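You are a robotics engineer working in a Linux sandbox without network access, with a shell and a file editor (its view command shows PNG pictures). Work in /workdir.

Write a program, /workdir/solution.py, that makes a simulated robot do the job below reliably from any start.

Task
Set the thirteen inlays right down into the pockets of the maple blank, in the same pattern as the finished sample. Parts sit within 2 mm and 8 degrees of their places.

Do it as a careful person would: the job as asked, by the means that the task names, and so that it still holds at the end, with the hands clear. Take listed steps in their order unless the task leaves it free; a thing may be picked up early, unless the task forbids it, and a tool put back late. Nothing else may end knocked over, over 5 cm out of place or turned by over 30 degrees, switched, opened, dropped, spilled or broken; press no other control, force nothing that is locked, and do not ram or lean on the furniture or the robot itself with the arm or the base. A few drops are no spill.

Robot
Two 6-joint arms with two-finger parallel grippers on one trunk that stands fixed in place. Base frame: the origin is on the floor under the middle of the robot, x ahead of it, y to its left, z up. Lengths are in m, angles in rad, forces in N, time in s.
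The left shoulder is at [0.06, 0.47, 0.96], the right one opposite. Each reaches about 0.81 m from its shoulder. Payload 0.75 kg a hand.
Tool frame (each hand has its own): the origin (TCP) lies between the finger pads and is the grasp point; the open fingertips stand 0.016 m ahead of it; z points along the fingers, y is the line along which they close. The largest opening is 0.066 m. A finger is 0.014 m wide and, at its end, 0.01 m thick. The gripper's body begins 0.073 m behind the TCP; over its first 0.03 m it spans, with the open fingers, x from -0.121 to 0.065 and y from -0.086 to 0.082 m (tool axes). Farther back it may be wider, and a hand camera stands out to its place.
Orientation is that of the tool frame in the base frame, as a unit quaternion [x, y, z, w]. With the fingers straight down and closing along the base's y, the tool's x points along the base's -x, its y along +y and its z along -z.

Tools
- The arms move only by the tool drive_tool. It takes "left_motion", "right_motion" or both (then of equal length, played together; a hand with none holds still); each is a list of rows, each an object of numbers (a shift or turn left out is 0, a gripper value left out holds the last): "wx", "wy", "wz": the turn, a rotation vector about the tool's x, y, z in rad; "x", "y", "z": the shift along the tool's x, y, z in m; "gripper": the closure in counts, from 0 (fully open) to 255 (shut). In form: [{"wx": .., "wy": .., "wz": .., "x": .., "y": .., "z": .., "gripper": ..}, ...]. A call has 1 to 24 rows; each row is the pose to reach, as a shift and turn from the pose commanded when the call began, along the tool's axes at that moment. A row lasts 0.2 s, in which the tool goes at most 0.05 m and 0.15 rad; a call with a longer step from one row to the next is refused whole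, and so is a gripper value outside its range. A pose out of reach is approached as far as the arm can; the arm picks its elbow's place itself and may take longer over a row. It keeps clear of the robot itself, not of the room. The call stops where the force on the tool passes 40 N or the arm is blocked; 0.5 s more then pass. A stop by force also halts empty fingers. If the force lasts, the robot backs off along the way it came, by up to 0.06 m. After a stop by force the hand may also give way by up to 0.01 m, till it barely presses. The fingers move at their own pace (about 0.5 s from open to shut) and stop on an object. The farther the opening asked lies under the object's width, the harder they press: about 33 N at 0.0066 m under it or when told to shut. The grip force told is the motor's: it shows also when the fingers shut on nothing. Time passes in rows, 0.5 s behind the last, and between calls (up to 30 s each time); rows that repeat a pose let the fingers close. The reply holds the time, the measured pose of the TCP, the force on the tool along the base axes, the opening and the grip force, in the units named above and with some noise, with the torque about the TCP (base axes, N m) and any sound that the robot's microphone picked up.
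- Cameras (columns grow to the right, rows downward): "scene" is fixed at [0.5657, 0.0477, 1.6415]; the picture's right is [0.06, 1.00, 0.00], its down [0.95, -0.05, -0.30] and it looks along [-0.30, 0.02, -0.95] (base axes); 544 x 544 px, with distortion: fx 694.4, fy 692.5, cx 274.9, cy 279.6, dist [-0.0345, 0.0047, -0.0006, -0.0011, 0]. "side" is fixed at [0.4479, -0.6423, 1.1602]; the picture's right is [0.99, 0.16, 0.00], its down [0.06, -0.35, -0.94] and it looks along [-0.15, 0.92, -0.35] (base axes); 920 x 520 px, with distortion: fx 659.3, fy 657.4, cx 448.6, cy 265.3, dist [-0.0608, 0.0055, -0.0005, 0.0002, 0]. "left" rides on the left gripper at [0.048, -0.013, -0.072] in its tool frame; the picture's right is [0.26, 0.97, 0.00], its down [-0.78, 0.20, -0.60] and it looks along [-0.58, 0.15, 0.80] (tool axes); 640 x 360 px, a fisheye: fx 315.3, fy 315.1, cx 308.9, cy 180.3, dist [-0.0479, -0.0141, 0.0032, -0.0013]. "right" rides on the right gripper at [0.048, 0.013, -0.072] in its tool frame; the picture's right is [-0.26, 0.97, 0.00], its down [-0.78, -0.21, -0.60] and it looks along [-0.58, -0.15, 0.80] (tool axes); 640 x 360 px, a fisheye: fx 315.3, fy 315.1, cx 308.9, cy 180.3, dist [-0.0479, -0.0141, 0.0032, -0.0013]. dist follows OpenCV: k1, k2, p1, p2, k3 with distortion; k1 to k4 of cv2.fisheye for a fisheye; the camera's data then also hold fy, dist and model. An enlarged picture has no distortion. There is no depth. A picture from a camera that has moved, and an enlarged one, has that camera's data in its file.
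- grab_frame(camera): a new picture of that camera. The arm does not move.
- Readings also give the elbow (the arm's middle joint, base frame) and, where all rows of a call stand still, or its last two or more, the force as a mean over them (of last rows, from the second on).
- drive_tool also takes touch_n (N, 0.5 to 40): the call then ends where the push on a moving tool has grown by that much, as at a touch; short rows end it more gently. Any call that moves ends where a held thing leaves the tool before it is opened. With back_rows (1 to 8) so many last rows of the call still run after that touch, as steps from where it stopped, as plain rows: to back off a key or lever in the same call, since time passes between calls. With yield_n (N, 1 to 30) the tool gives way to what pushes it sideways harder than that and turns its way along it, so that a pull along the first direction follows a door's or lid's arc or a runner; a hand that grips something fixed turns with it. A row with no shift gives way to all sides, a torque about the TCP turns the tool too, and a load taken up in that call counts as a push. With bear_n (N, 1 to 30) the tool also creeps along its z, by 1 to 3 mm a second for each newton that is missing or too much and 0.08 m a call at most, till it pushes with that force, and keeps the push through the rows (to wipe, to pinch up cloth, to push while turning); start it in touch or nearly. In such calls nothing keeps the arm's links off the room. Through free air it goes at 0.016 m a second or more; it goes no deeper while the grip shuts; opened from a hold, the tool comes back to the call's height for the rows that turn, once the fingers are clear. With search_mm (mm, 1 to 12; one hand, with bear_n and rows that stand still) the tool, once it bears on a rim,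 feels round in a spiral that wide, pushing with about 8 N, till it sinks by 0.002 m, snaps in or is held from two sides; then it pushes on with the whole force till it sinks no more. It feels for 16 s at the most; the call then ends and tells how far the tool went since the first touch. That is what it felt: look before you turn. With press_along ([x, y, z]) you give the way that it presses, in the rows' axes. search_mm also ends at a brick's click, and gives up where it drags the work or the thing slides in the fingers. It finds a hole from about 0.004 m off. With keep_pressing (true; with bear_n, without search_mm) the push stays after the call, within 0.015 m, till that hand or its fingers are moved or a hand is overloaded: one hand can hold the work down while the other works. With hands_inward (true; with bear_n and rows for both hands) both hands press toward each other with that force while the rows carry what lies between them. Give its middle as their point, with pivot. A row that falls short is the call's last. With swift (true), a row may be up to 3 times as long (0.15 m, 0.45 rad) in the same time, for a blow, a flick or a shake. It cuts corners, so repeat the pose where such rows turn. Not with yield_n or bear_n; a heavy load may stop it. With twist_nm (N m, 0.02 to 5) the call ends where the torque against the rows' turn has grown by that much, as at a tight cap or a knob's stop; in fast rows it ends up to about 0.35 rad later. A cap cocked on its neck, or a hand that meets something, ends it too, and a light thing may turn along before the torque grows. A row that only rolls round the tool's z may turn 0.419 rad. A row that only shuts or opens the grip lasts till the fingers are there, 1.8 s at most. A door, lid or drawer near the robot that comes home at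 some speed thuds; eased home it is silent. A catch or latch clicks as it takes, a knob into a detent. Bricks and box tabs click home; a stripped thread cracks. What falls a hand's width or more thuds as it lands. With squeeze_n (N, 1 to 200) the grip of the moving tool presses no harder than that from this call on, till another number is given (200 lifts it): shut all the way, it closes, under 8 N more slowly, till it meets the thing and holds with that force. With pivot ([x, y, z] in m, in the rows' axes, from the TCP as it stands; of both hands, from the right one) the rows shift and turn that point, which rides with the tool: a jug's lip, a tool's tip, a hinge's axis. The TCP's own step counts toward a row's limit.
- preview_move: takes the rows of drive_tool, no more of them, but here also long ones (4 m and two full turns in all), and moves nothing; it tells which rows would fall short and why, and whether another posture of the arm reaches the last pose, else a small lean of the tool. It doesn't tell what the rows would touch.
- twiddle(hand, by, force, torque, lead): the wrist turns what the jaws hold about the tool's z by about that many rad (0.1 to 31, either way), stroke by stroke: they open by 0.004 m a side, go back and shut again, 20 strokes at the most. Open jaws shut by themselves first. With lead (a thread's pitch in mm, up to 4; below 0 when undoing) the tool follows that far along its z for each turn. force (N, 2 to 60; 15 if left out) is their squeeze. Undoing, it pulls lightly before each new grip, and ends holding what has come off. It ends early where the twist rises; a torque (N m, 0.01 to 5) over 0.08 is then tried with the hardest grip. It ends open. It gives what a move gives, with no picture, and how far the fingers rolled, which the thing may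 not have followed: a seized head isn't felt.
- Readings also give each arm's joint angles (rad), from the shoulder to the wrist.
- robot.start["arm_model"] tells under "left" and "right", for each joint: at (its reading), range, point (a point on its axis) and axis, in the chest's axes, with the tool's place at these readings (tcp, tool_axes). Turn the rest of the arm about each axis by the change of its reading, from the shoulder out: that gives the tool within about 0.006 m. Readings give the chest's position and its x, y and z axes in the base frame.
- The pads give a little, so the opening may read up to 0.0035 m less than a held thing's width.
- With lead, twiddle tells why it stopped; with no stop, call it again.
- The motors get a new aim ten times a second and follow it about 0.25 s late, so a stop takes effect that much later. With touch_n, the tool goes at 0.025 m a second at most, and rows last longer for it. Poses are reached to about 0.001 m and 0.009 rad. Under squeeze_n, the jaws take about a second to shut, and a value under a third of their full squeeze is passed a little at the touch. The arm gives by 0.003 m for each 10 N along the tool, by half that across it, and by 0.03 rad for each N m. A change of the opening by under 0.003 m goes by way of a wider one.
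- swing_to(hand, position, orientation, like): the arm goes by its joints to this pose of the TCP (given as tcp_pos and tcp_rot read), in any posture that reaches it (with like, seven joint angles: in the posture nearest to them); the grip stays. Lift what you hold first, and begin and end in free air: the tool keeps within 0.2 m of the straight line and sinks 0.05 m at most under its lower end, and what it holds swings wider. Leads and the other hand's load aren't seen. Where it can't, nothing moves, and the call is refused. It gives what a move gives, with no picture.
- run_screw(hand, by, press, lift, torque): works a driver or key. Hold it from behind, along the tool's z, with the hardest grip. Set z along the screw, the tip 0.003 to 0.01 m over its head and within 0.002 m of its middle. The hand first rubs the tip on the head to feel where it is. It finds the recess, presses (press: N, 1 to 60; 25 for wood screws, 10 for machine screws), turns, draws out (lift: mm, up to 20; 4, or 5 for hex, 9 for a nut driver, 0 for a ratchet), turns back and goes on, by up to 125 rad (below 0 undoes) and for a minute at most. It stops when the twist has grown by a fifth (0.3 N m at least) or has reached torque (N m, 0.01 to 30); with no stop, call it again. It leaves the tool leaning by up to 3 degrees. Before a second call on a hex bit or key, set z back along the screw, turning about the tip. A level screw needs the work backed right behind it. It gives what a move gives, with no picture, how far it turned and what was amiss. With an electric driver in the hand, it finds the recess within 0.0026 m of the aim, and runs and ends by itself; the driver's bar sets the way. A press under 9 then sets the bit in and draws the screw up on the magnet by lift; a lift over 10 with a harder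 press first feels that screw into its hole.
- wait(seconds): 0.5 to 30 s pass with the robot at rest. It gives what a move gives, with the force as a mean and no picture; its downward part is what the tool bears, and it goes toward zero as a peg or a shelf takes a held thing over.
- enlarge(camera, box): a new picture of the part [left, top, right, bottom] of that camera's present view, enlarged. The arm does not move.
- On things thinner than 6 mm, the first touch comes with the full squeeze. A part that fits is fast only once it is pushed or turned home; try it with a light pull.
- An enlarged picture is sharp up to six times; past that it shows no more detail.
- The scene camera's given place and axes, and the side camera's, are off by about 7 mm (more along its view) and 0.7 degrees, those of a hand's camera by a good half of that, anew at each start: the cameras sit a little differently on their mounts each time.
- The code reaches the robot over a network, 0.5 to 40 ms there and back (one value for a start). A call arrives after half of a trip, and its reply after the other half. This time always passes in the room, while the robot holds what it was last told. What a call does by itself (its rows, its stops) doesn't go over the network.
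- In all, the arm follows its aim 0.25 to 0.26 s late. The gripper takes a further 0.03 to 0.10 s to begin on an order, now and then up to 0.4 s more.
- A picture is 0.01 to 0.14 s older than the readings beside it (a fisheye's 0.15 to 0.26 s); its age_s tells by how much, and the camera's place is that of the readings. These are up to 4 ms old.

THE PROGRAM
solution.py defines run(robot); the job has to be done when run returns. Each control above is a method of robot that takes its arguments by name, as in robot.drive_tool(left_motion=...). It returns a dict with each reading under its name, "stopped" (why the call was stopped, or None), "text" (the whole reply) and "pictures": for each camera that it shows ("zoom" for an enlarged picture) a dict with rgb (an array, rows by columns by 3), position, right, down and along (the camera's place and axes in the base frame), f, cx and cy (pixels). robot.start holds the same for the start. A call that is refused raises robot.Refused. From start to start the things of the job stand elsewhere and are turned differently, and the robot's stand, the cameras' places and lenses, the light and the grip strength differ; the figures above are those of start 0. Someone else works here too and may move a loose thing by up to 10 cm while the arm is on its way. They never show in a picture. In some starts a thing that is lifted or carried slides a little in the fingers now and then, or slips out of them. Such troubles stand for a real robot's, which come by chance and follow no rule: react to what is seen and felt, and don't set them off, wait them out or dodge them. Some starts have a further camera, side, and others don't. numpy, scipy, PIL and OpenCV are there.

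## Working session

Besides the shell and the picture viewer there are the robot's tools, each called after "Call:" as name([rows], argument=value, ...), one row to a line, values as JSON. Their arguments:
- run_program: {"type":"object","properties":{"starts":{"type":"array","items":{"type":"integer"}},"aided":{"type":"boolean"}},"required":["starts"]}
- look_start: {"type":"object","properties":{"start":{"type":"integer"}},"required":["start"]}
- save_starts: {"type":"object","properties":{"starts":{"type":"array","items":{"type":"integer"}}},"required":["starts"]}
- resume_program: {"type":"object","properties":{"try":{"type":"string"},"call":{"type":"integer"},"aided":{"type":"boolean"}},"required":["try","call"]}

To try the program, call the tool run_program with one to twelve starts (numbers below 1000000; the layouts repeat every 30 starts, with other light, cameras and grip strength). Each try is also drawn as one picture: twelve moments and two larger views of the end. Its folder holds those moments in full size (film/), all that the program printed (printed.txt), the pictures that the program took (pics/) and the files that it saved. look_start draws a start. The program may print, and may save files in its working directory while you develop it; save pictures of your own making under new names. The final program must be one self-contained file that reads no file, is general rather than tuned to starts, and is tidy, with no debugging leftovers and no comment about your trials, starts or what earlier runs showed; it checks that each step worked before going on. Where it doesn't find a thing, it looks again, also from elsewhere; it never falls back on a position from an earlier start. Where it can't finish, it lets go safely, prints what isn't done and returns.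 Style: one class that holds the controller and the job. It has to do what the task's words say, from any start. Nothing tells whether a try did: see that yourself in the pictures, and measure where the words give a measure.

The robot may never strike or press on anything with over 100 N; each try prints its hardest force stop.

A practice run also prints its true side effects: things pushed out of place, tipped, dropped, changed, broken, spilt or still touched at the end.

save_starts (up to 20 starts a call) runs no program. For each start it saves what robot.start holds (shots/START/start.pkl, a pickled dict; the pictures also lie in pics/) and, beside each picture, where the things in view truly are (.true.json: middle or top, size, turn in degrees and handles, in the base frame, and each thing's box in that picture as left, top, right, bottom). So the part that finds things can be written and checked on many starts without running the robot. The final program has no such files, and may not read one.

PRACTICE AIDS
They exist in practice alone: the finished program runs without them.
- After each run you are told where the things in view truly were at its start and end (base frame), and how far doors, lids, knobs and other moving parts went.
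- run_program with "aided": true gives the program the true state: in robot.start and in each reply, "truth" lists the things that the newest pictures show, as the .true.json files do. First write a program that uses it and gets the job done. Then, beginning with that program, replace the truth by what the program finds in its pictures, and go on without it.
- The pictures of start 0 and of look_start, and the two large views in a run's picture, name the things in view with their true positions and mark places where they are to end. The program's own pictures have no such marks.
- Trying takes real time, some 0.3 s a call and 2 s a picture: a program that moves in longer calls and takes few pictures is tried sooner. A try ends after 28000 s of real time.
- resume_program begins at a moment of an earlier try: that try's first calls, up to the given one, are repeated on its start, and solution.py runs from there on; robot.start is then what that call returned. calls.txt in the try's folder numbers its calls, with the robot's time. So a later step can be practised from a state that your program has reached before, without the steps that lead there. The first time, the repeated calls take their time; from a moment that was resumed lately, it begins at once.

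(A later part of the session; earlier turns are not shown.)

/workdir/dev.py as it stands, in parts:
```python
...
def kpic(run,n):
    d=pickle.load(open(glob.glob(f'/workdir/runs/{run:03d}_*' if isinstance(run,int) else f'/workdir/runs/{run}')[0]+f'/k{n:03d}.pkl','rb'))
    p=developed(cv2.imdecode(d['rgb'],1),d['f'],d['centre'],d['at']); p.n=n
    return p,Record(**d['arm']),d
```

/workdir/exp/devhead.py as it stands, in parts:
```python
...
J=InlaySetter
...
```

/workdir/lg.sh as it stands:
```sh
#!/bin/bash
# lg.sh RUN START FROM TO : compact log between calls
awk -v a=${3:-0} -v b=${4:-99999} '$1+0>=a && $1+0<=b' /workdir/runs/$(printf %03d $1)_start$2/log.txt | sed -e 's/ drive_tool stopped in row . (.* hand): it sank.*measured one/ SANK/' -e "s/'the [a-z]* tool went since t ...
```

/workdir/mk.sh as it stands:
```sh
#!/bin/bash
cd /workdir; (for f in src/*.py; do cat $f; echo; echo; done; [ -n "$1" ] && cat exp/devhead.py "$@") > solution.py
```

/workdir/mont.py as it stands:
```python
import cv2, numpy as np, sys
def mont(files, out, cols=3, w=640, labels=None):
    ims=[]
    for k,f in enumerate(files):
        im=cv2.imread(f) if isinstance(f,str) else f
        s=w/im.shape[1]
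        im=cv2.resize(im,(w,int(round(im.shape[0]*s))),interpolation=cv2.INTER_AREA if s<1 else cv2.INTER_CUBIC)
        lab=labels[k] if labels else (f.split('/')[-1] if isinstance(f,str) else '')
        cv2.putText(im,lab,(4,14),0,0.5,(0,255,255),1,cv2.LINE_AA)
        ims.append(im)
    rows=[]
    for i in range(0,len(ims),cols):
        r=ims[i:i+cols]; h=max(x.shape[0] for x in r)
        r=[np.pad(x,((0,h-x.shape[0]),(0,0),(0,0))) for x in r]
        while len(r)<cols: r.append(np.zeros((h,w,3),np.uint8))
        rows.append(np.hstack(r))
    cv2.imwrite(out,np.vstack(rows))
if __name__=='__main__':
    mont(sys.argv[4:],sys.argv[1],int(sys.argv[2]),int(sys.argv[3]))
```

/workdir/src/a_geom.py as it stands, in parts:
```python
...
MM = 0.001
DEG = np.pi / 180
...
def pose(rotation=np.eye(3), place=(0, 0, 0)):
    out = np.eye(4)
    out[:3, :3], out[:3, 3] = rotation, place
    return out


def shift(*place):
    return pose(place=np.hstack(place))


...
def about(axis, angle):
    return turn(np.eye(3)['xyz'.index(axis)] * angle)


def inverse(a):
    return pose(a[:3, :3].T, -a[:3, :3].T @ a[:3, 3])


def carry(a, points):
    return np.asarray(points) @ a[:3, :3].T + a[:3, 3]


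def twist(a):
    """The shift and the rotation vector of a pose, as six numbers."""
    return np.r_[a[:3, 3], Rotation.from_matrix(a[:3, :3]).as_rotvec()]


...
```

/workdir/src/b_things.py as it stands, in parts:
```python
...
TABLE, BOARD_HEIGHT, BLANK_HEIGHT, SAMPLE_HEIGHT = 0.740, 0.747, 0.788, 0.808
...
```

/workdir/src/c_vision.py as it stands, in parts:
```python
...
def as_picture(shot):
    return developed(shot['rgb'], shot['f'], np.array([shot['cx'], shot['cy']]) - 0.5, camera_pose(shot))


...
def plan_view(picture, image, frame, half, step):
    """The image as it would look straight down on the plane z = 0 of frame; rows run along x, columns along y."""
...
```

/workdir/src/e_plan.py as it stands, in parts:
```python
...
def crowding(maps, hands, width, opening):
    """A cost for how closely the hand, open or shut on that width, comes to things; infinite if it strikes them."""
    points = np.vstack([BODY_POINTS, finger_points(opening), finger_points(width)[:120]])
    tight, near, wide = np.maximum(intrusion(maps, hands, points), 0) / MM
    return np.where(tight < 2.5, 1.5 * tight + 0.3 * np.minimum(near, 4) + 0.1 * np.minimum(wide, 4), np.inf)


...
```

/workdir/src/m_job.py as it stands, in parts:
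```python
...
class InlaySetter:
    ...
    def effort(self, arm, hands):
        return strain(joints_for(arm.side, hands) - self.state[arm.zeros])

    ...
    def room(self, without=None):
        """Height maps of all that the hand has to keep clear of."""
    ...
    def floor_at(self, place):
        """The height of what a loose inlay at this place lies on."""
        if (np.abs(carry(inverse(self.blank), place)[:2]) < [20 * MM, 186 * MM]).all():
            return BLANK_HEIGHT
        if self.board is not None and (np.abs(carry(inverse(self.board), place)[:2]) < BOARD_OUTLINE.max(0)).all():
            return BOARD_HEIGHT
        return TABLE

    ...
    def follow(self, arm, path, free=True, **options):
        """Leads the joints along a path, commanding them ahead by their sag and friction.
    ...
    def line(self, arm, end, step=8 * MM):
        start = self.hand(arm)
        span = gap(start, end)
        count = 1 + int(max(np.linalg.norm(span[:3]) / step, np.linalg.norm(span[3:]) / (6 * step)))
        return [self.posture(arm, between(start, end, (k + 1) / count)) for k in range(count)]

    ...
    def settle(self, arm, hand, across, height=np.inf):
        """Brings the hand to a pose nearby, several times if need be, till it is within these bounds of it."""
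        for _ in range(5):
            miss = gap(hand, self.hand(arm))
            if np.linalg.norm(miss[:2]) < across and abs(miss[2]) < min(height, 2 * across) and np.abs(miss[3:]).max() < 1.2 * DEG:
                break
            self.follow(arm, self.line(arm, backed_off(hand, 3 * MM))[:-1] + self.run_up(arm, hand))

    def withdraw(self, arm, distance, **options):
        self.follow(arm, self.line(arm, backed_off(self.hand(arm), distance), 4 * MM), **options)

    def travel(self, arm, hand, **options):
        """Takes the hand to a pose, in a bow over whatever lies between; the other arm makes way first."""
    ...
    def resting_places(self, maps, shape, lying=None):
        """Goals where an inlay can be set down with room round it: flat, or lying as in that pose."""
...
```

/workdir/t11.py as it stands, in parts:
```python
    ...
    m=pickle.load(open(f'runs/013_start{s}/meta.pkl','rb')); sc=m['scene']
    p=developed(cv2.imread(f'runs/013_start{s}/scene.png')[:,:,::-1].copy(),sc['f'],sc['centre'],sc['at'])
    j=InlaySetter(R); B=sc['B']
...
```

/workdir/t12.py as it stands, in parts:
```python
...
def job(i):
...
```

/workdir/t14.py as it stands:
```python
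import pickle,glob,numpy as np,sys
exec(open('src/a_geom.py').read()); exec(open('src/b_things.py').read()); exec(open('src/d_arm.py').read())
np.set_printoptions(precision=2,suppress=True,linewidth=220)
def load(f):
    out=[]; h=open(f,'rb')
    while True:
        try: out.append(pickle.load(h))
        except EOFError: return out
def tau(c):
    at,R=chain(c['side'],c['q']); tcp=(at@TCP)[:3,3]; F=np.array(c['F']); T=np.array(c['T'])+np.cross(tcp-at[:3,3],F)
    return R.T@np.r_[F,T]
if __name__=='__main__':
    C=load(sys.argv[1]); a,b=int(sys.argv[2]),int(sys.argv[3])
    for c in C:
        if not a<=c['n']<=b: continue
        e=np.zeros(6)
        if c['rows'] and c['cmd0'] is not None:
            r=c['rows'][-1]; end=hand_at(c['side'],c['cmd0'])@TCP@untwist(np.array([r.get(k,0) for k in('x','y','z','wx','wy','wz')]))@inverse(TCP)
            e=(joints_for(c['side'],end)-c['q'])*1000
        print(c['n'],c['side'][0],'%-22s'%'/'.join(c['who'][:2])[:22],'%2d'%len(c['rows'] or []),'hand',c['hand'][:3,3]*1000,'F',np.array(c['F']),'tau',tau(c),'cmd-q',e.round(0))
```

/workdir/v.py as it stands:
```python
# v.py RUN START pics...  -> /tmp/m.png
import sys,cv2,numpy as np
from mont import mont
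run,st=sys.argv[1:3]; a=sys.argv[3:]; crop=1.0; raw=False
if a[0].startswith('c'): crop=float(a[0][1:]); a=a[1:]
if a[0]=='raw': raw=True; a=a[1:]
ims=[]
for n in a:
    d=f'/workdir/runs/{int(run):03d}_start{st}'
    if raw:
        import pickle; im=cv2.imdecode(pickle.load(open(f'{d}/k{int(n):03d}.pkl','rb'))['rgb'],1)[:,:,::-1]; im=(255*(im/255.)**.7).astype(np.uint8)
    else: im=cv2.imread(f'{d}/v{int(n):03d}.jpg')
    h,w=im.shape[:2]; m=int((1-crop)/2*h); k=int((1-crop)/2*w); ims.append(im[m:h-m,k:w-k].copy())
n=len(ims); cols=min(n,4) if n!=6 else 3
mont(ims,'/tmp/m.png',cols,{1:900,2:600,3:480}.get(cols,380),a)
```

```bash
cd /workdir && ./lg.sh 17 1 560 600 | grep -v "blank pic" | head -24; echo; ./lg.sh 17 10 140 152 | tail -12; echo;  ./lg.sh 17 10 560 612 | grep -v "blank pic" | head -34; ./lg.sh 17 10 735 750 | grep -v found
```

```text
 561 865 found pic 195 red arrow (442.5 31.3 753.5) t0 y-180 s0.98
 561 865 plan 0 red arrow (442.5 31.3 753.5) t0 y-180 s0.98 cost 0.3 right w14 slant 24>24 roll 0 seat
 566 876 track pic 196 s0.95 c0.97 n91 [-0.3 0.6 -0.1 |0.0 0.0 0.5] z 753.4
 573 886 track pic 197 s0.85 c0.92 n91 [-0.7 -0.8 -0.1 |0.0 -0.0 0.1] z 753.3
 574 887 fingers 0.0 -> 13.0 hand (441.4 36.4 752.9)
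 577 891 held pic 198 True s0.83 c0.84 n91 first [-0.3 -0.2 -0.4 |0.3 -0.1 0.7] o13.0
 577 891 off (-3.1 0.7 18.6) tilt 1.6
 580 895 held pic 199 True s0.80 c0.73 n91 first [0.1 -0.0 0.1 |-0.2 -0.0 0.1] o13.0
 580 895 off (-0.3 -0.7 8.3) tilt 0.5
 582 897 off (0.5 3.0 5.2) tilt 0.7
 584 901 off (3.4 2.6 5.6) tilt 1.0
 586 902 held pic 202 True s0.83 c0.78 n90 first [-0.0 0.0 -0.0 |0.0 0.1 -0.1] o13.0
 586 902 off (1.9 2.9 10.1) tilt 0.9
 592 911 held pic 203 True s0.80 c0.77 n90 first [0.0 -0.0 0.0 |-0.1 -0.0 0.0] o13.0
 592 911 off (0.5 0.5 9.3) tilt 0.3
 594 915 off (0.5 -0.5 4.1) tilt 0.3
 596 918 off (0.3 -0.4 3.9) tilt 0.4
 598 920 held pic 206 True s0.86 c0.75 n87 first [-0.1 0.1 0.0 |0.0 0.0 0.2] o13.0
 598 920 off (-1.4 -0.3 11.0) tilt 0.6

 142 216 held pic 53 True s0.81 c0.51 n78 first [0.0 -0.0 0.1 |0.1 0.2 0.3] o14.0
 142 216 blank pic 53 9 True s0.87 n170 [-0.6 0.9 -1.0 |-0.0 0.3 -0.1]
 142 216 off (0.2 -0.7 7.9) tilt 0.2
 144 235 ! drive_tool None [[-0.0032, 0.0016, -0.0001]']
 146 236 blank pic 54 9 True s0.86 n170 [-3.2 1.3 -0.1 |-0.1 0.2 0.5]
 146 236 off (0.6 -0.9 -1.0) tilt 0.8
 147 237 fingers 23.1 -> 23.0 hand (596.7 100.3 789.0)
 150 239 blank pic 55 9 True s0.84 n267 [0.3 0.7 0.4 |0.0 -0.0 0.2]
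 150 239 NOT SITTING 9 pic 55 s0.96 c1.00 n62 [-0.5 -0.3 1.6 |5.9 -8.7 -0.1]
 152 244 blank pic 56 9 True s0.89 n295 [-0.1 -1.1 -0.6 |-0.0 0.1 -0.2]
 152 244 NOT SITTING 9 pic 56 s0.87 c1.00 n59 [-0.1 -0.6 -0.6 |5.4 -5.5 -0.7]
 152 244 MISHAP the purple diamond does not sit in its pocket

 563 863 found pic 192 black bar (487.3 -95.1 753.5) t0 y-100 s0.97
 563 863 found pic 192 red dot (509.9 -124.4 753.5) t0 y150 s0.89
 563 863 plan 4 black bar (487.3 -95.1 753.5) t0 y-100 s0.97 cost 3.9 right w23 slant 42>42 roll 0 seat
 566 876 track pic 193 s0.87 c1.00 n79 [2.3 1.3 0.1 |0.0 0.0 0.1] z 753.6
 573 885 track pic 194 s0.81 c1.00 n79 [0.2 -0.3 0.1 |0.0 0.0 -0.1] z 753.8
 574 886 fingers 0.0 -> 22.0 hand (491.6 -94.1 756.5)
 580 904 held pic 195 True s0.81 c1.00 n79 first [-0.7 -0.1 -0.6 |0.1 0.7 -0.1] o22.0
 580 904 off (1.7 -4.2 19.3) tilt 0.7
 582 906 held pic 196 True s0.76 c1.00 n79 first [-0.1 -0.0 0.0 |-0.1 -0.6 -0.2] o22.0
 582 906 off (0.4 -1.1 7.6) tilt 0.9
 584 908 off (-0.0 0.5 2.5) tilt 0.6
 586 912 off (-0.5 0.8 2.1) tilt 0.3
 588 913 held pic 199 True s0.83 c1.00 n79 first [0.0 -0.0 0.0 |-0.0 0.0 -0.0] o22.0
 588 913 off (-3.6 -0.6 3.3) tilt 1.1
 592 918 held pic 200 True s0.76 c1.00 n79 first [0.1 0.0 -0.1 |0.0 0.2 -0.2] o22.0
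 592 918 off (0.5 0.2 9.1) tilt 0.4
 594 922 off (1.1 2.1 2.8) tilt 0.2
 596 926 off (0.8 1.4 2.8) tilt 0.2
 598 927 held pic 203 True s0.86 c1.00 n79 first [-0.1 -0.0 0.1 |0.0 0.3 -0.3] o22.0
 598 927 off (0.9 1.7 10.3) tilt 0.2
 604 935 held pic 204 True s0.85 c1.00 n79 first [-0.0 -0.0 0.0 |-0.0 0.0 0.0] o22.0
 604 935 off (1.3 0.1 11.0) tilt 0.4
 606 940 off (0.1 1.9 2.4) tilt 0.5
 608 944 off (0.3 0.8 2.4) tilt 0.4
 610 946 held pic 207 True s0.76 c1.00 n79 first [0.1 -0.0 -0.1 |0.0 -0.1 -0.2] o22.0
 610 946 off (-1.7 -1.4 3.4) tilt 1.0
 737 1169 held pic 248 True s0.81 c1.00 n81 first [0.2 0.0 0.4 |0.1 1.3 0.1] o21.9
 737 1169 blank pic 248 4 True s0.85 n381 [0.5 0.0 0.1 |0.0 0.1 -0.1]
 737 1169 off (1.7 0.6 7.6) tilt 1.4
 741 1174 held pic 249 True s0.78 c1.00 n81 first [-0.2 -0.0 -0.5 |-0.1 -1.4 -0.2] o21.9
 741 1174 blank pic 249 4 True s0.87 n331 [-1.1 1.0 -1.1 |0.2 0.2 0.1]
 741 1174 off (0.7 -1.5 8.7) tilt 1.4
 743 1176 held pic 250 True s0.81 c1.00 n80 first [0.2 -0.0 0.3 |0.1 1.5 0.2] o21.9
 743 1176 blank pic 250 4 True s0.86 n357 [0.4 -0.6 -0.3 |-0.0 0.0 0.0]
 743 1176 off (0.1 0.5 8.9) tilt 1.5
 745 1194 ! drive_tool None [[-0.0033, -0.0056, -0.0005]']
 745 1194 MISHAP the black bar left the fingers
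```

```bash
cd /workdir && python3 v.py 17 1 c0.55 197 203 204 206 && cp /tmp/m.png /tmp/m1.png && python3 v.py 17 10 c0.55 55 56 194 196 197 200 201 202 && python3 - <<'EOF'
import cv2,numpy as np
a=cv2.imread('/tmp/m1.png'); b=cv2.imread('/tmp/m.png'); w=max(a.shape[1],b.shape[1])
cv2.imwrite('/tmp/m.png',np.vstack([np.pad(x,((0,0),(0,w-x.shape[1]),(0,0))) for x in (a,b)]))
EOF
```

```text
(no output)
```

View /tmp/m.png

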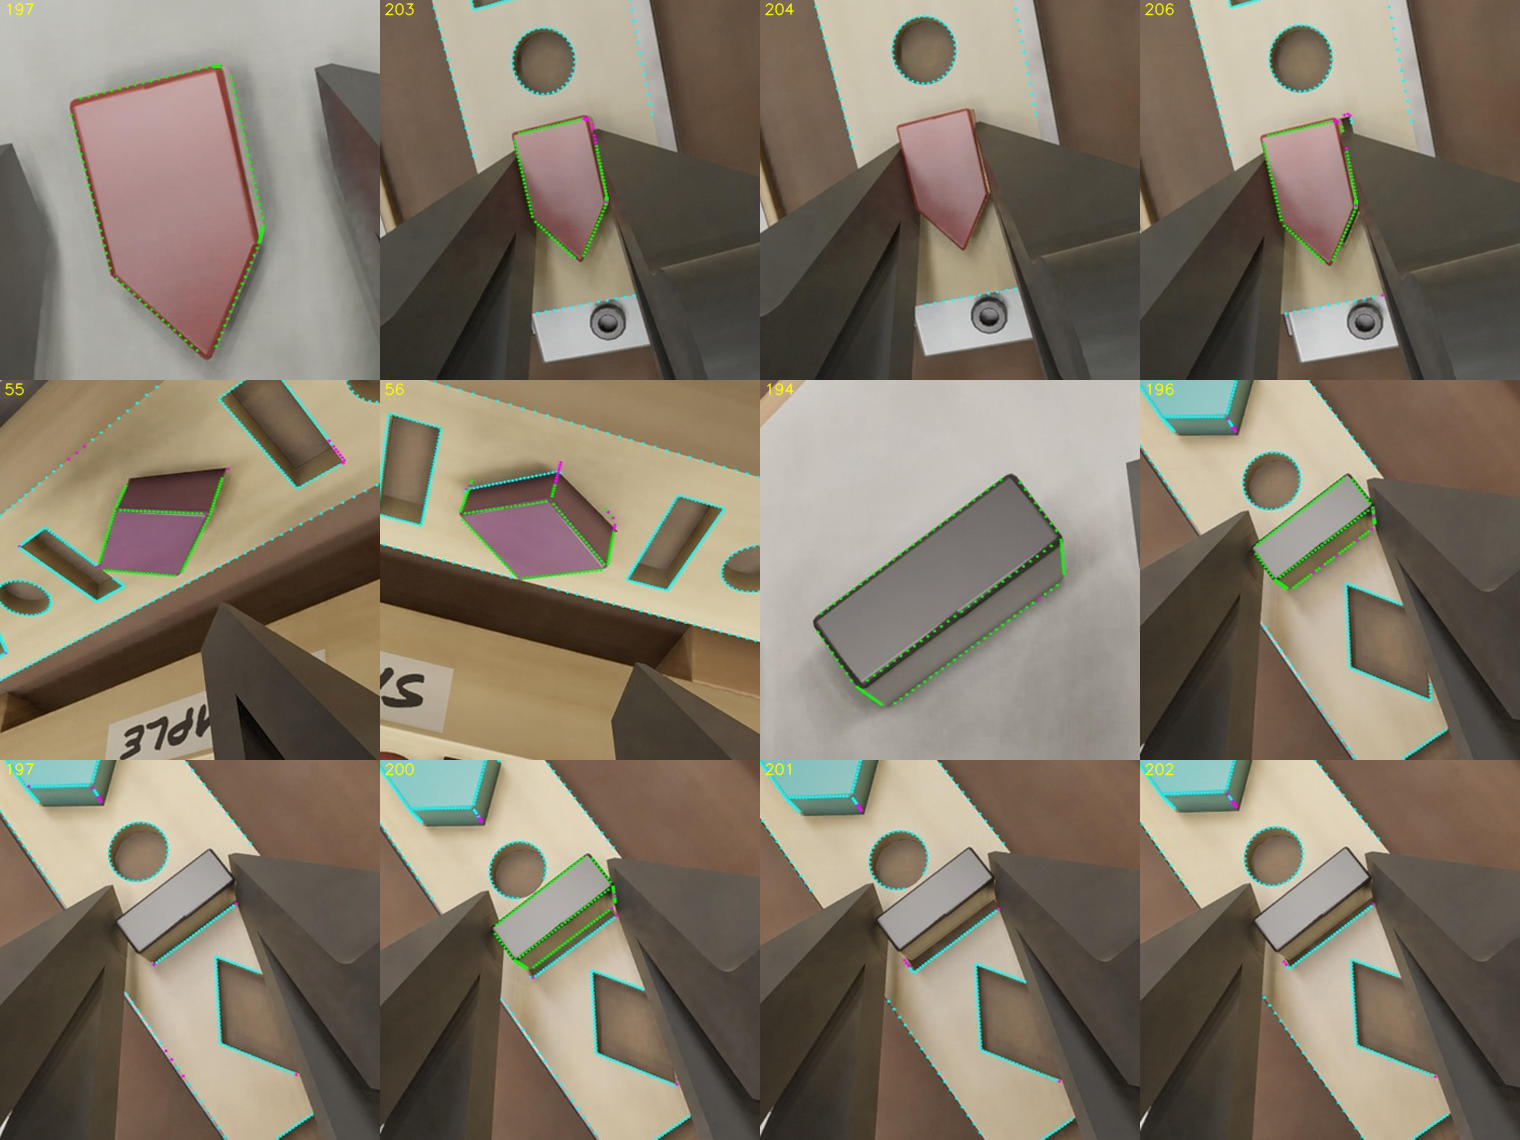

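```bash
cd /workdir && cat > t17.py <<'EOF'
from t14 import *
import re
rows=[]
for d in sorted(glob.glob('runs/01[57]*')):
    C={c['n']:c for c in load(d+'/calls.pkl')}
    shape=None
    for l in open(d+'/log.txt'):
        w=l.split()
        if len(w)>5 and w[2]=='plan': shape=w[5]
        if len(w)>3 and w[2]=='off':
            n=int(w[0]); x,y,z=map(float,re.search(r'\((.*?)\)',l).group(1).split()); c=C.get(n-1)
            if c and c['who'][0]=='insert' and z<5 and np.hypot(x,y)<1.3:
                H=c['hand']; rows.append((round(np.degrees(np.arcsin(H[2,0]))/6)*6,d[5:],shape,round(H[2,3]*1e3-788,1),z))
import itertools
for k,g in itertools.groupby(sorted(rows),key=lambda r:r[:3]):
    g=list(g); print(k,' '.join('%.1f/%.1f'%r[3:] for r in g))
EOF
python3 t17.py
```

```text
(-48, '017_start1', 'bar') 3.6/0.5
(-42, '015_start1', 'bar') 4.0/0.3
(-42, '017_start1', 'bar') 3.8/0.3
(-36, '017_start10', 'dot') 4.1/0.4
(-30, '017_start1', 'dot') 3.0/0.7 4.0/0.9 4.2/1.3 6.1/3.2
(-30, '017_start10', 'dot') 1.7/-0.2 2.7/0.2 3.1/0.3 3.1/0.4 3.1/0.4 7.7/4.7
(-30, '017_start10', 'lozenge') 3.9/0.1 4.2/-0.1 4.5/0.2 4.7/0.4 4.9/0.9 5.1/0.4 5.7/0.7 8.3/4.6
(-24, '015_start1', 'diamond') 5.0/-0.0
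(-24, '017_start1', 'lozenge') 2.1/-0.0 2.8/0.1 3.5/0.5 3.7/0.5 3.7/0.6 4.1/0.8 8.0/4.8
(-24, '017_start10', 'diamond') 0.5/-1.0 0.6/-0.8 0.6/-0.8 1.3/-0.4 1.9/-0.4 2.7/1.2 2.9/1.1
(-18, '015_start17', 'bar') 1.4/-0.3
(-18, '015_start17', 'diamond') 2.4/0.2
(-18, '017_start1', 'dot') 2.9/1.1
(-18, '017_start17', 'diamond') 0.8/-0.8 0.8/-0.4 1.5/-0.3 1.9/-0.2 2.1/0.7 2.2/-0.3 3.4/1.1 5.3/4.1
(-12, '015_start1', 'diamond') 0.6/-0.6
(-12, '015_start12', 'diamond') 1.9/0.1
(-12, '017_start1', 'diamond') 0.8/-0.5 1.1/-0.5 2.0/-0.0 2.1/-0.3 2.4/0.0
(-12, '017_start17', 'arrow') 2.8/0.5 3.5/0.8 4.0/1.0
(0, '015_start17', 'bar') 0.6/-0.1 0.8/-0.2
(0, '015_start17', 'diamond') 0.6/-0.4
(0, '015_start17', 'dot') -0.2/0.1
(0, '017_start17', 'bar') -1.4/-0.9 -0.5/0.6 0.1/0.1 0.2/0.1 0.3/-0.1 0.4/-0.2 0.4/-0.1 0.6/-0.2 0.6/0.0 4.8/4.7
(12, '017_start17', 'lozenge') 0.7/0.3 1.1/0.5 1.1/0.7 1.3/0.7 1.5/0.8 2.0/0.9 2.6/1.6 5.5/4.5 5.7/4.8
(18, '015_start1', 'bar') 2.9/-1.0
(18, '017_start17', 'dot') 2.4/0.3 2.7/0.5 3.2/0.7 3.2/0.8 3.5/1.1 3.7/0.9 3.8/1.0 6.4/4.1
(24, '015_start1', 'bar') 4.8/0.6 4.8/2.3
(24, '015_start1', 'dot') 5.9/1.5
(24, '015_start12', 'bar') 4.2/-0.0
(24, '017_start1', 'arrow') 4.7/3.9 4.9/4.0 5.0/4.1 5.0/4.1 5.0/4.4 5.1/4.0 5.1/4.1 5.2/4.2 5.2/4.2 5.4/4.3 5.5/4.6 6.3/4.9
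(30, '015_start12', 'bar') 4.6/1.7
(36, '015_start17', 'bar') 6.9/2.2
(36, '017_start10', 'arrow') 6.7/0.1 6.8/0.1 6.9/-0.4 7.1/-0.3 7.5/-0.1 7.7/0.2 8.3/2.0
(42, '015_start12', 'bar') 6.4/3.0 6.6/3.5 7.3/3.4
(42, '017_start10', 'bar') 5.6/1.9 6.3/2.1 6.7/2.4 7.1/2.6 7.6/2.5
(48, '017_start10', 'bar') 7.8/3.3
```

```bash
cd /workdir && cat > exp/tip.py <<'EOF'
def work(s):
    maps=s.room(); spots=[g.at[:3,3].copy() for g in s.resting_places(maps,'dot')]
    for pitch,roll in [(0,0),(15,0),(30,0),(45,0),(58,0),(-15,0),(-30,0),(-45,0),(-58,0),(0,0),(0,15),(0,30),(0,45),(0,55),(0,-15),(0,-30),(0,-45),(0,0)]:
        best=None
        for spot in spots:
            spot[2]=s.floor_at(spot)
            hands=np.array([shift(spot+[0,0,0.012])@about('z',h*DEG)@about('y',np.pi-pitch*DEG)@about('x',roll*DEG) for h in range(0,360,10)])
            for arm in s.arms.values():
                c=s.effort(arm,hands)+crowding(maps,hands,0,0)+0.3*arm.parked
                if best is None or c.min()<best[0]: best=(c.min(),arm,hands[c.argmin()],spot[2])
        c,arm,hand,floor=best
        if not np.isfinite(c): print(pitch,roll,'no'); continue
        s.travel(arm,shift(0,0,0.012)@hand,opening=0)
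        s.settle(arm,hand,2*MM)
        s.follow(arm,s.line(arm,shift(0,0,-0.016)@hand,2*MM),free=False)
        H=s.hand(arm); print(pitch,roll,arm.side[0],'floor',floor,'h %.1f'%((H[2,3]-floor)*1e3),'up in hand',H[2,:3].round(2),'Fz %.1f'%G.reply[arm.side+'_ft_force'][2])
        s.withdraw(arm,25*MM)
J.work=work
EOF
./mk.sh exp/tip.py
```

```text
(no output)
```

Call:
run_program(starts=[17,47])

```text
start 17: the program ran to its end; ended at 285 s after 119 calls; force stops 0; side effects: none; picture: runs/018_start17/film.png
truly, at the start (base frame, m): red arrow inlay middle [0.423, 0.013, 0.753], turned -101.0 degrees; black dot inlay middle [0.378, -0.013, 0.753], turned 86.0 degrees; teal bar inlay middle [0.424, -0.163, 0.753], turned -120.0 degrees; purple diamond inlay middle [0.319, -0.08, 0.746], turned -4.0 degrees; black bar inlay middle [0.316, 0.091, 0.746], turned 133.0 degrees; red dot inlay middle [0.423, -0.039, 0.753], turned 91.0 degrees; teal lozenge inlay middle [0.333, -0.034, 0.746], turned 126.0 degrees; red dot inlay middle [0.456, -0.226, 0.746], turned 92.0 degrees; black bar inlay middle [0.33, -0.221, 0.746], turned 122.0 degrees; purple diamond inlay middle [0.326, 0.016, 0.746], turned 82.0 degrees; teal bar inlay middle [0.423, -0.091, 0.753], turned -10.0 degrees; black dot inlay middle [0.378, -0.117, 0.753], turned 87.0 degrees; red arrow inlay middle [0.404, 0.097, 0.753], turned -89.0 degrees; felt-topped inlay board middle [0.401, -0.065, 0.743], turned -90.0 degrees; pocketed maple blank middle [0.503, -0.065, 0.764], turned -90.0 degrees; green cue tip middle [0.362, 0.219, 0.761], turned -90.0 degrees
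truly, at the end (base frame, m): red arrow inlay middle [0.43, 0.003, 0.753], turned -101.0 degrees; black dot inlay middle [0.385, -0.023, 0.753], turned 86.0 degrees; teal bar inlay middle [0.43, -0.173, 0.753], turned -120.0 degrees; purple diamond inlay middle [0.319, -0.08, 0.746], turned -4.0 degrees; black bar inlay middle [0.316, 0.091, 0.746], turned 133.0 degrees; red dot inlay middle [0.43, -0.049, 0.753], turned 91.0 degrees; teal lozenge inlay middle [0.333, -0.034, 0.746], turned 126.0 degrees; red dot inlay middle [0.456, -0.226, 0.746], turned 92.0 degrees; black bar inlay middle [0.33, -0.221, 0.746], turned 122.0 degrees; purple diamond inlay middle [0.326, 0.016, 0.746], turned 82.0 degrees; teal bar inlay middle [0.429, -0.101, 0.753], turned -10.0 degrees; black dot inlay middle [0.384, -0.127, 0.753], turned 87.0 degrees; red arrow inlay middle [0.411, 0.087, 0.753], turned -89.0 degrees; brown cue tip middle [0.362, 0.381, 0.761], turned -90.0 degrees; black cue tip middle [0.362, 0.327, 0.761], turned -90.0 degrees; white ferrule middle [0.41, 0.381, 0.759], turned -90.0 degrees
0 0 l floor 0.747 h -0.1 up in hand [ 0. -0. -1.] Fz 5.6
15 0 l floor 0.747 h 0.7 up in hand [-0.26  0.   -0.97] Fz 8.2
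30 0 l floor 0.747 h 1.6 up in hand [-0.51 -0.01 -0.86] Fz 7.4
45 0 l floor 0.747 h 3.0 up in hand [-0.71 -0.   -0.7 ] Fz 6.4
58 0 l floor 0.747 h 3.3 up in hand [-0.85 -0.01 -0.52] Fz 5.6
-15 0 l floor 0.747 h 3.5 up in hand [ 0.26 -0.01 -0.97] Fz 6.2
-30 0 l floor 0.747 h 5.3 up in hand [ 0.5  -0.01 -0.86] Fz 9.8
-45 0 l floor 0.747 h 8.0 up in hand [ 0.71  0.02 -0.7 ] Fz 11.2
-58 0 no
0 0 l floor 0.747 h 0.2 up in hand [-0. -0. -1.] Fz 8.2
0 15 l floor 0.747 h 2.4 up in hand [-0.   -0.26 -0.96] Fz 7.8
0 30 l floor 0.747 h 4.8 up in hand [-0.01 -0.51 -0.86] Fz 12.0
0 45 l floor 0.747 h 6.7 up in hand [-0.01 -0.72 -0.7 ] Fz 8.8
0 55 no
0 -15 l floor 0.747 h 2.0 up in hand [ 0.    0.26 -0.96] Fz 10.2
0 -30 l floor 0.747 h 4.7 up in hand [-0.    0.5  -0.86] Fz 11.9
0 -45 l floor 0.747 h 6.5 up in hand [-0.    0.72 -0.7 ] Fz 15.0
0 0 l floor 0.747 h -0.6 up in hand [ 0. -0. -1.] Fz 5.4
0 inlays are set.

start 47: the program ran to its end; ended at 308 s after 127 calls; force stops 0; side effects: none; picture: runs/018_start47/film.png
truly, at the start (base frame, m): red arrow inlay middle [0.423, 0.013, 0.753], turned -101.0 degrees; black dot inlay middle [0.378, -0.013, 0.753], turned 86.0 degrees; teal bar inlay middle [0.424, -0.163, 0.753], turned -120.0 degrees; purple diamond inlay middle [0.319, -0.08, 0.746], turned -4.0 degrees; black bar inlay middle [0.316, 0.091, 0.746], turned 133.0 degrees; red dot inlay middle [0.423, -0.039, 0.753], turned 91.0 degrees; teal lozenge inlay middle [0.333, -0.034, 0.746], turned 126.0 degrees; red dot inlay middle [0.456, -0.226, 0.746], turned 92.0 degrees; black bar inlay middle [0.33, -0.221, 0.746], turned 122.0 degrees; purple diamond inlay middle [0.326, 0.016, 0.746], turned 82.0 degrees; teal bar inlay middle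 [0.423, -0.091, 0.753], turned -10.0 degrees; black dot inlay middle [0.378, -0.117, 0.753], turned 87.0 degrees; red arrow inlay middle [0.404, 0.097, 0.753], turned -89.0 degrees; green cue tip middle [0.362, 0.219, 0.761], turned -90.0 degrees; white ferrule middle [0.41, 0.219, 0.759], turned -90.0 degrees; orange tip clamp middle [0.46, 0.219, 0.773], turned -90.0 degrees
truly, at the end (base frame, m): red arrow inlay middle [0.431, 0.002, 0.753], turned -101.0 degrees; black dot inlay middle [0.386, -0.024, 0.753], turned 86.0 degrees; teal bar inlay middle [0.432, -0.174, 0.753], turned -120.0 degrees; purple diamond inlay middle [0.319, -0.08, 0.746], turned -4.0 degrees; black bar inlay middle [0.316, 0.091, 0.746], turned 133.0 degrees; red dot inlay middle [0.431, -0.05, 0.753], turned 91.0 degrees; teal lozenge inlay middle [0.333, -0.034, 0.746], turned 126.0 degrees; red dot inlay middle [0.456, -0.226, 0.746], turned 92.0 degrees; black bar inlay middle [0.33, -0.221, 0.746], turned 122.0 degrees; purple diamond inlay middle [0.326, 0.016, 0.746], turned 82.0 degrees; teal bar inlay middle [0.431, -0.102, 0.753], turned -10.0 degrees; black dot inlay middle [0.386, -0.128, 0.753], turned 87.0 degrees; red arrow inlay middle [0.413, 0.086, 0.753], turned -89.0 degrees; brown cue tip middle [0.362, 0.381, 0.761], turned -90.0 degrees; black cue tip middle [0.362, 0.327, 0.761], turned -90.0 degrees; white ferrule middle [0.41, 0.381, 0.759], turned -90.0 degrees
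0 0 l floor 0.747 h 1.3 up in hand [-0.01 -0.01 -1.  ] Fz 8.6
15 0 l floor 0.747 h 1.3 up in hand [-0.27  0.   -0.96] Fz 4.4
30 0 l floor 0.747 h 2.2 up in hand [-0.5  -0.   -0.86] Fz 5.0
45 0 l floor 0.747 h 2.7 up in hand [-0.72 -0.01 -0.7 ] Fz 6.2
58 0 l floor 0.747 h 4.5 up in hand [-0.85 -0.01 -0.52] Fz 6.3
-15 0 l floor 0.747 h 3.6 up in hand [ 0.27 -0.01 -0.96] Fz 6.4
-30 0 l floor 0.747 h 5.6 up in hand [ 0.51 -0.   -0.86] Fz 8.1
-45 0 l floor 0.747 h 9.0 up in hand [ 0.71  0.02 -0.7 ] Fz 10.3
-58 0 no
0 0 l floor 0.747 h 0.5 up in hand [ 0. -0. -1.] Fz 4.5
0 15 l floor 0.747 h 2.3 up in hand [-0.   -0.26 -0.97] Fz 8.0
0 30 l floor 0.747 h 4.6 up in hand [-0.   -0.51 -0.86] Fz 10.0
0 45 l floor 0.747 h 7.1 up in hand [-0.01 -0.71 -0.7 ] Fz 10.3
0 55 no
0 -15 l floor 0.747 h 3.0 up in hand [ 0.01  0.26 -0.97] Fz 6.3
0 -30 l floor 0.747 h 5.0 up in hand [-0.    0.51 -0.86] Fz 9.5
0 -45 l floor 0.747 h 8.0 up in hand [-0.01  0.72 -0.7 ] Fz 11.1
0 0 l floor 0.747 h 1.3 up in hand [-0.01 -0.   -1.  ] Fz 5.6
0 inlays are set.
```

```bash
cd /workdir && cat > t18.py <<'EOF'
from dev import *
import t12
p,arm,d=kpic('015_start12',42); B=d['bench']
im=plan_view(p,p.rgb,B@shift(0,0,TABLE-BLANK_HEIGHT),(0.26,0.36),0.0005)[:,:,::-1].copy()
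q=as_picture(load('runs/015_start12/pics/'+sorted(x for x in __import__('os').listdir('runs/015_start12/pics') if x.endswith('scene.png'))[0])) if 0 else as_picture(pickle.load(open('shots/12/start.pkl','rb'))['pictures']['scene'])
q.at=p.at
im2=plan_view(q,q.rgb,B@shift(0,0,TABLE-BLANK_HEIGHT),(0.26,0.36),0.0005)[:,:,::-1]
im=np.where(im.any(-1,keepdims=True),im,im2).copy()
for x in np.arange(-0.25,0.26,0.05): cv2.putText(im,'%.2f'%x,(0,int((x+.26)/.0005)),0,.5,(0,255,255)); cv2.line(im,(40,int((x+.26)/.0005)),(55,int((x+.26)/.0005)),(0,255,255))
for y in np.arange(-0.35,0.36,0.05): cv2.putText(im,'%.2f'%y,(int((y+.36)/.0005),12),0,.5,(0,255,255)); cv2.line(im,(int((y+.36)/.0005),14),(int((y+.36)/.0005),30),(0,255,255))
cv2.imwrite('/tmp/m.png',im)
R=[]
for i in range(30):
    j=t12.job(i); R+=[carry(inverse(j.blank),x.pose[:3,3]) for x in j.loose]; print(i,twist(j.blank)[[0,1,5]],twist(inverse(j.blank)@j.board)[[0,1,5]],end=' | ' if i%2==0 else '\n')
R=np.array(R); print(np.sort(R[:,0])[[0,1,2,3,-4,-3,-2,-1]],np.sort(R[:,1])[[0,1,2,3,-4,-3,-2,-1]])
EOF
python3 t18.py
```

```text
0 [0.5513 0.042  0.0175] [-0.1    -0.0003  0.    ] | 1 [0.552 0.036 0.   ] [-0.1  0.   0. ]
2 [ 0.554 -0.018  0.   ] [-0.102  0.     0.   ] | 3 [0.61  0.046 0.   ] [-0.0919  0.0039 -0.0175]
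4 [ 0.5007  0.0429 -0.0175] [-0.102  -0.0018  0.0175] | 5 [ 0.55 -0.08  0.  ] [-0.104 -0.002  0.   ]
6 [ 0.5044  0.0248 -0.0175] [-0.0881  0.0027  0.0349] | 7 [ 0.594 -0.018  0.   ] [-0.104  0.002  0.   ]
8 [ 0.6046 -0.083  -0.0175] [-0.0856 -0.0255  0.0175] | 9 [ 0.576 -0.016  0.   ] [-0.102  0.     0.   ]
10 [0.606 0.038 0.   ] [-0.116 -0.012  0.   ] | 11 [ 0.4998 -0.1049  0.0175] [-0.1094 -0.0113 -0.1047]
12 [0.56 0.04 0.  ] [-0.1  0.   0. ] | 13 [ 0.5488 -0.07   -0.0175] [-0.1078 -0.0273 -0.0698]
14 [0.5934 0.0368 0.0175] [-0.1     0.0137  0.    ] | 15 [0.51  0.036 0.   ] [-0.12    0.0017  0.0175]
16 [ 0.544 -0.012  0.   ] [-0.1011  0.0261 -0.0349] | 17 [ 0.502 -0.07   0.   ] [-0.1  0.   0. ]
18 [ 0.4472 -0.0678  0.0175] [-0.0942 -0.0045 -0.0349] | 19 [0.548 0.094 0.   ] [-0.0982  0.01    0.0175]
20 [ 0.51  -0.016  0.   ] [-0.102  0.     0.   ] | 21 [ 0.5037 -0.0172 -0.0175] [-0.0999 -0.0037  0.0175]
22 [0.594 0.034 0.   ] [-0.12   -0.0017 -0.0175] | 23 [0.496 0.08  0.   ] [-0.104  0.     0.   ]
24 [ 0.612 -0.066  0.   ] [-0.106  0.01   0.   ] | 25 [ 0.55  -0.116  0.   ] [-0.1002  0.006   0.0349]
26 [ 0.4657 -0.0145 -0.0175] [-0.0918  0.0061 -0.0175] | 27 [ 0.534 -0.128  0.   ] [-0.09    0.0022  0.0175]
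28 [ 0.594 -0.074  0.   ] [-0.1234  0.0188 -0.0349] | 29 [0.536 0.042 0.   ] [-0.098  0.     0.   ]
[-0.204  -0.203  -0.2    -0.197  -0.034  -0.031   0.0535  0.06  ] [-0.212  -0.1978 -0.1978 -0.197   0.2033  0.205   0.2107  0.211 ]
```

View /tmp/m.png

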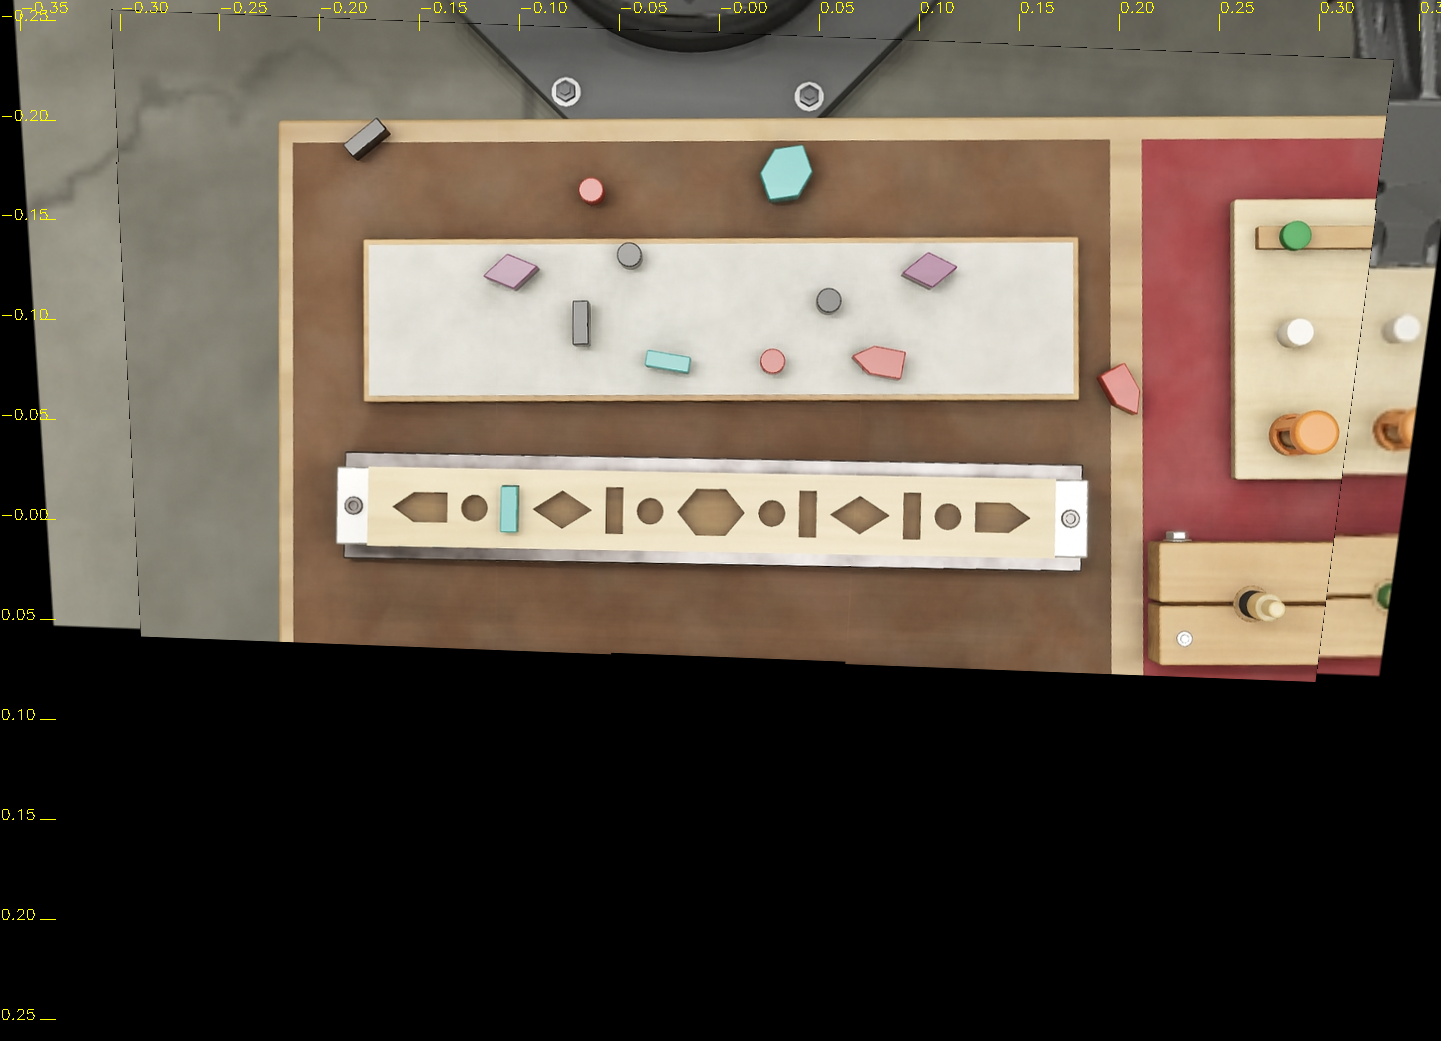

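```bash
cd /workdir && python3 - <<'EOF'
import json,glob,numpy as np,cv2,pickle
seen={}
for f in glob.glob('shots/12/**/*.true.json',recursive=True)+glob.glob('shots/1/**/*.true.json',recursive=True):
    d=json.load(open(f))
    for t in (d if isinstance(d,list) else d.get('things',d.get('truth',[]))):
        if 'inlay' in t['name'] and 'board' not in t['name']: continue
        seen[(t['name'],tuple(np.round(t.get('centre',t.get('middle',t.get('top'))),2)))]={k:v for k,v in t.items() if k in('centre','top','size','middle')}
for k,v in sorted(seen.items()): print(k[0],v)
s=pickle.load(open('shots/1/start.pkl','rb')); print(s['pictures'].keys())
EOF
ls shots/1 shots/1/pics | head -30
```

```text
green cue tip {'centre': [0.412, 0.319, 0.761], 'size': [0.014, 0.014, 0.008]}
orange tip clamp {'centre': [0.51, 0.319, 0.773], 'size': [0.021, 0.021, 0.046]}
white ferrule {'centre': [0.46, 0.319, 0.759], 'size': [0.013, 0.013, 0.019]}
dict_keys(['scene', 'right', 'left', 'side'])
shots/1:
pics
start.pkl

shots/1/pics:
000_left.json
000_left.png
000_left.true.json
000_right.json
000_right.png
000_right.true.json
000_scene.json
000_scene.png
000_scene.true.json
000_side.json
000_side.png
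000_side.true.json
```

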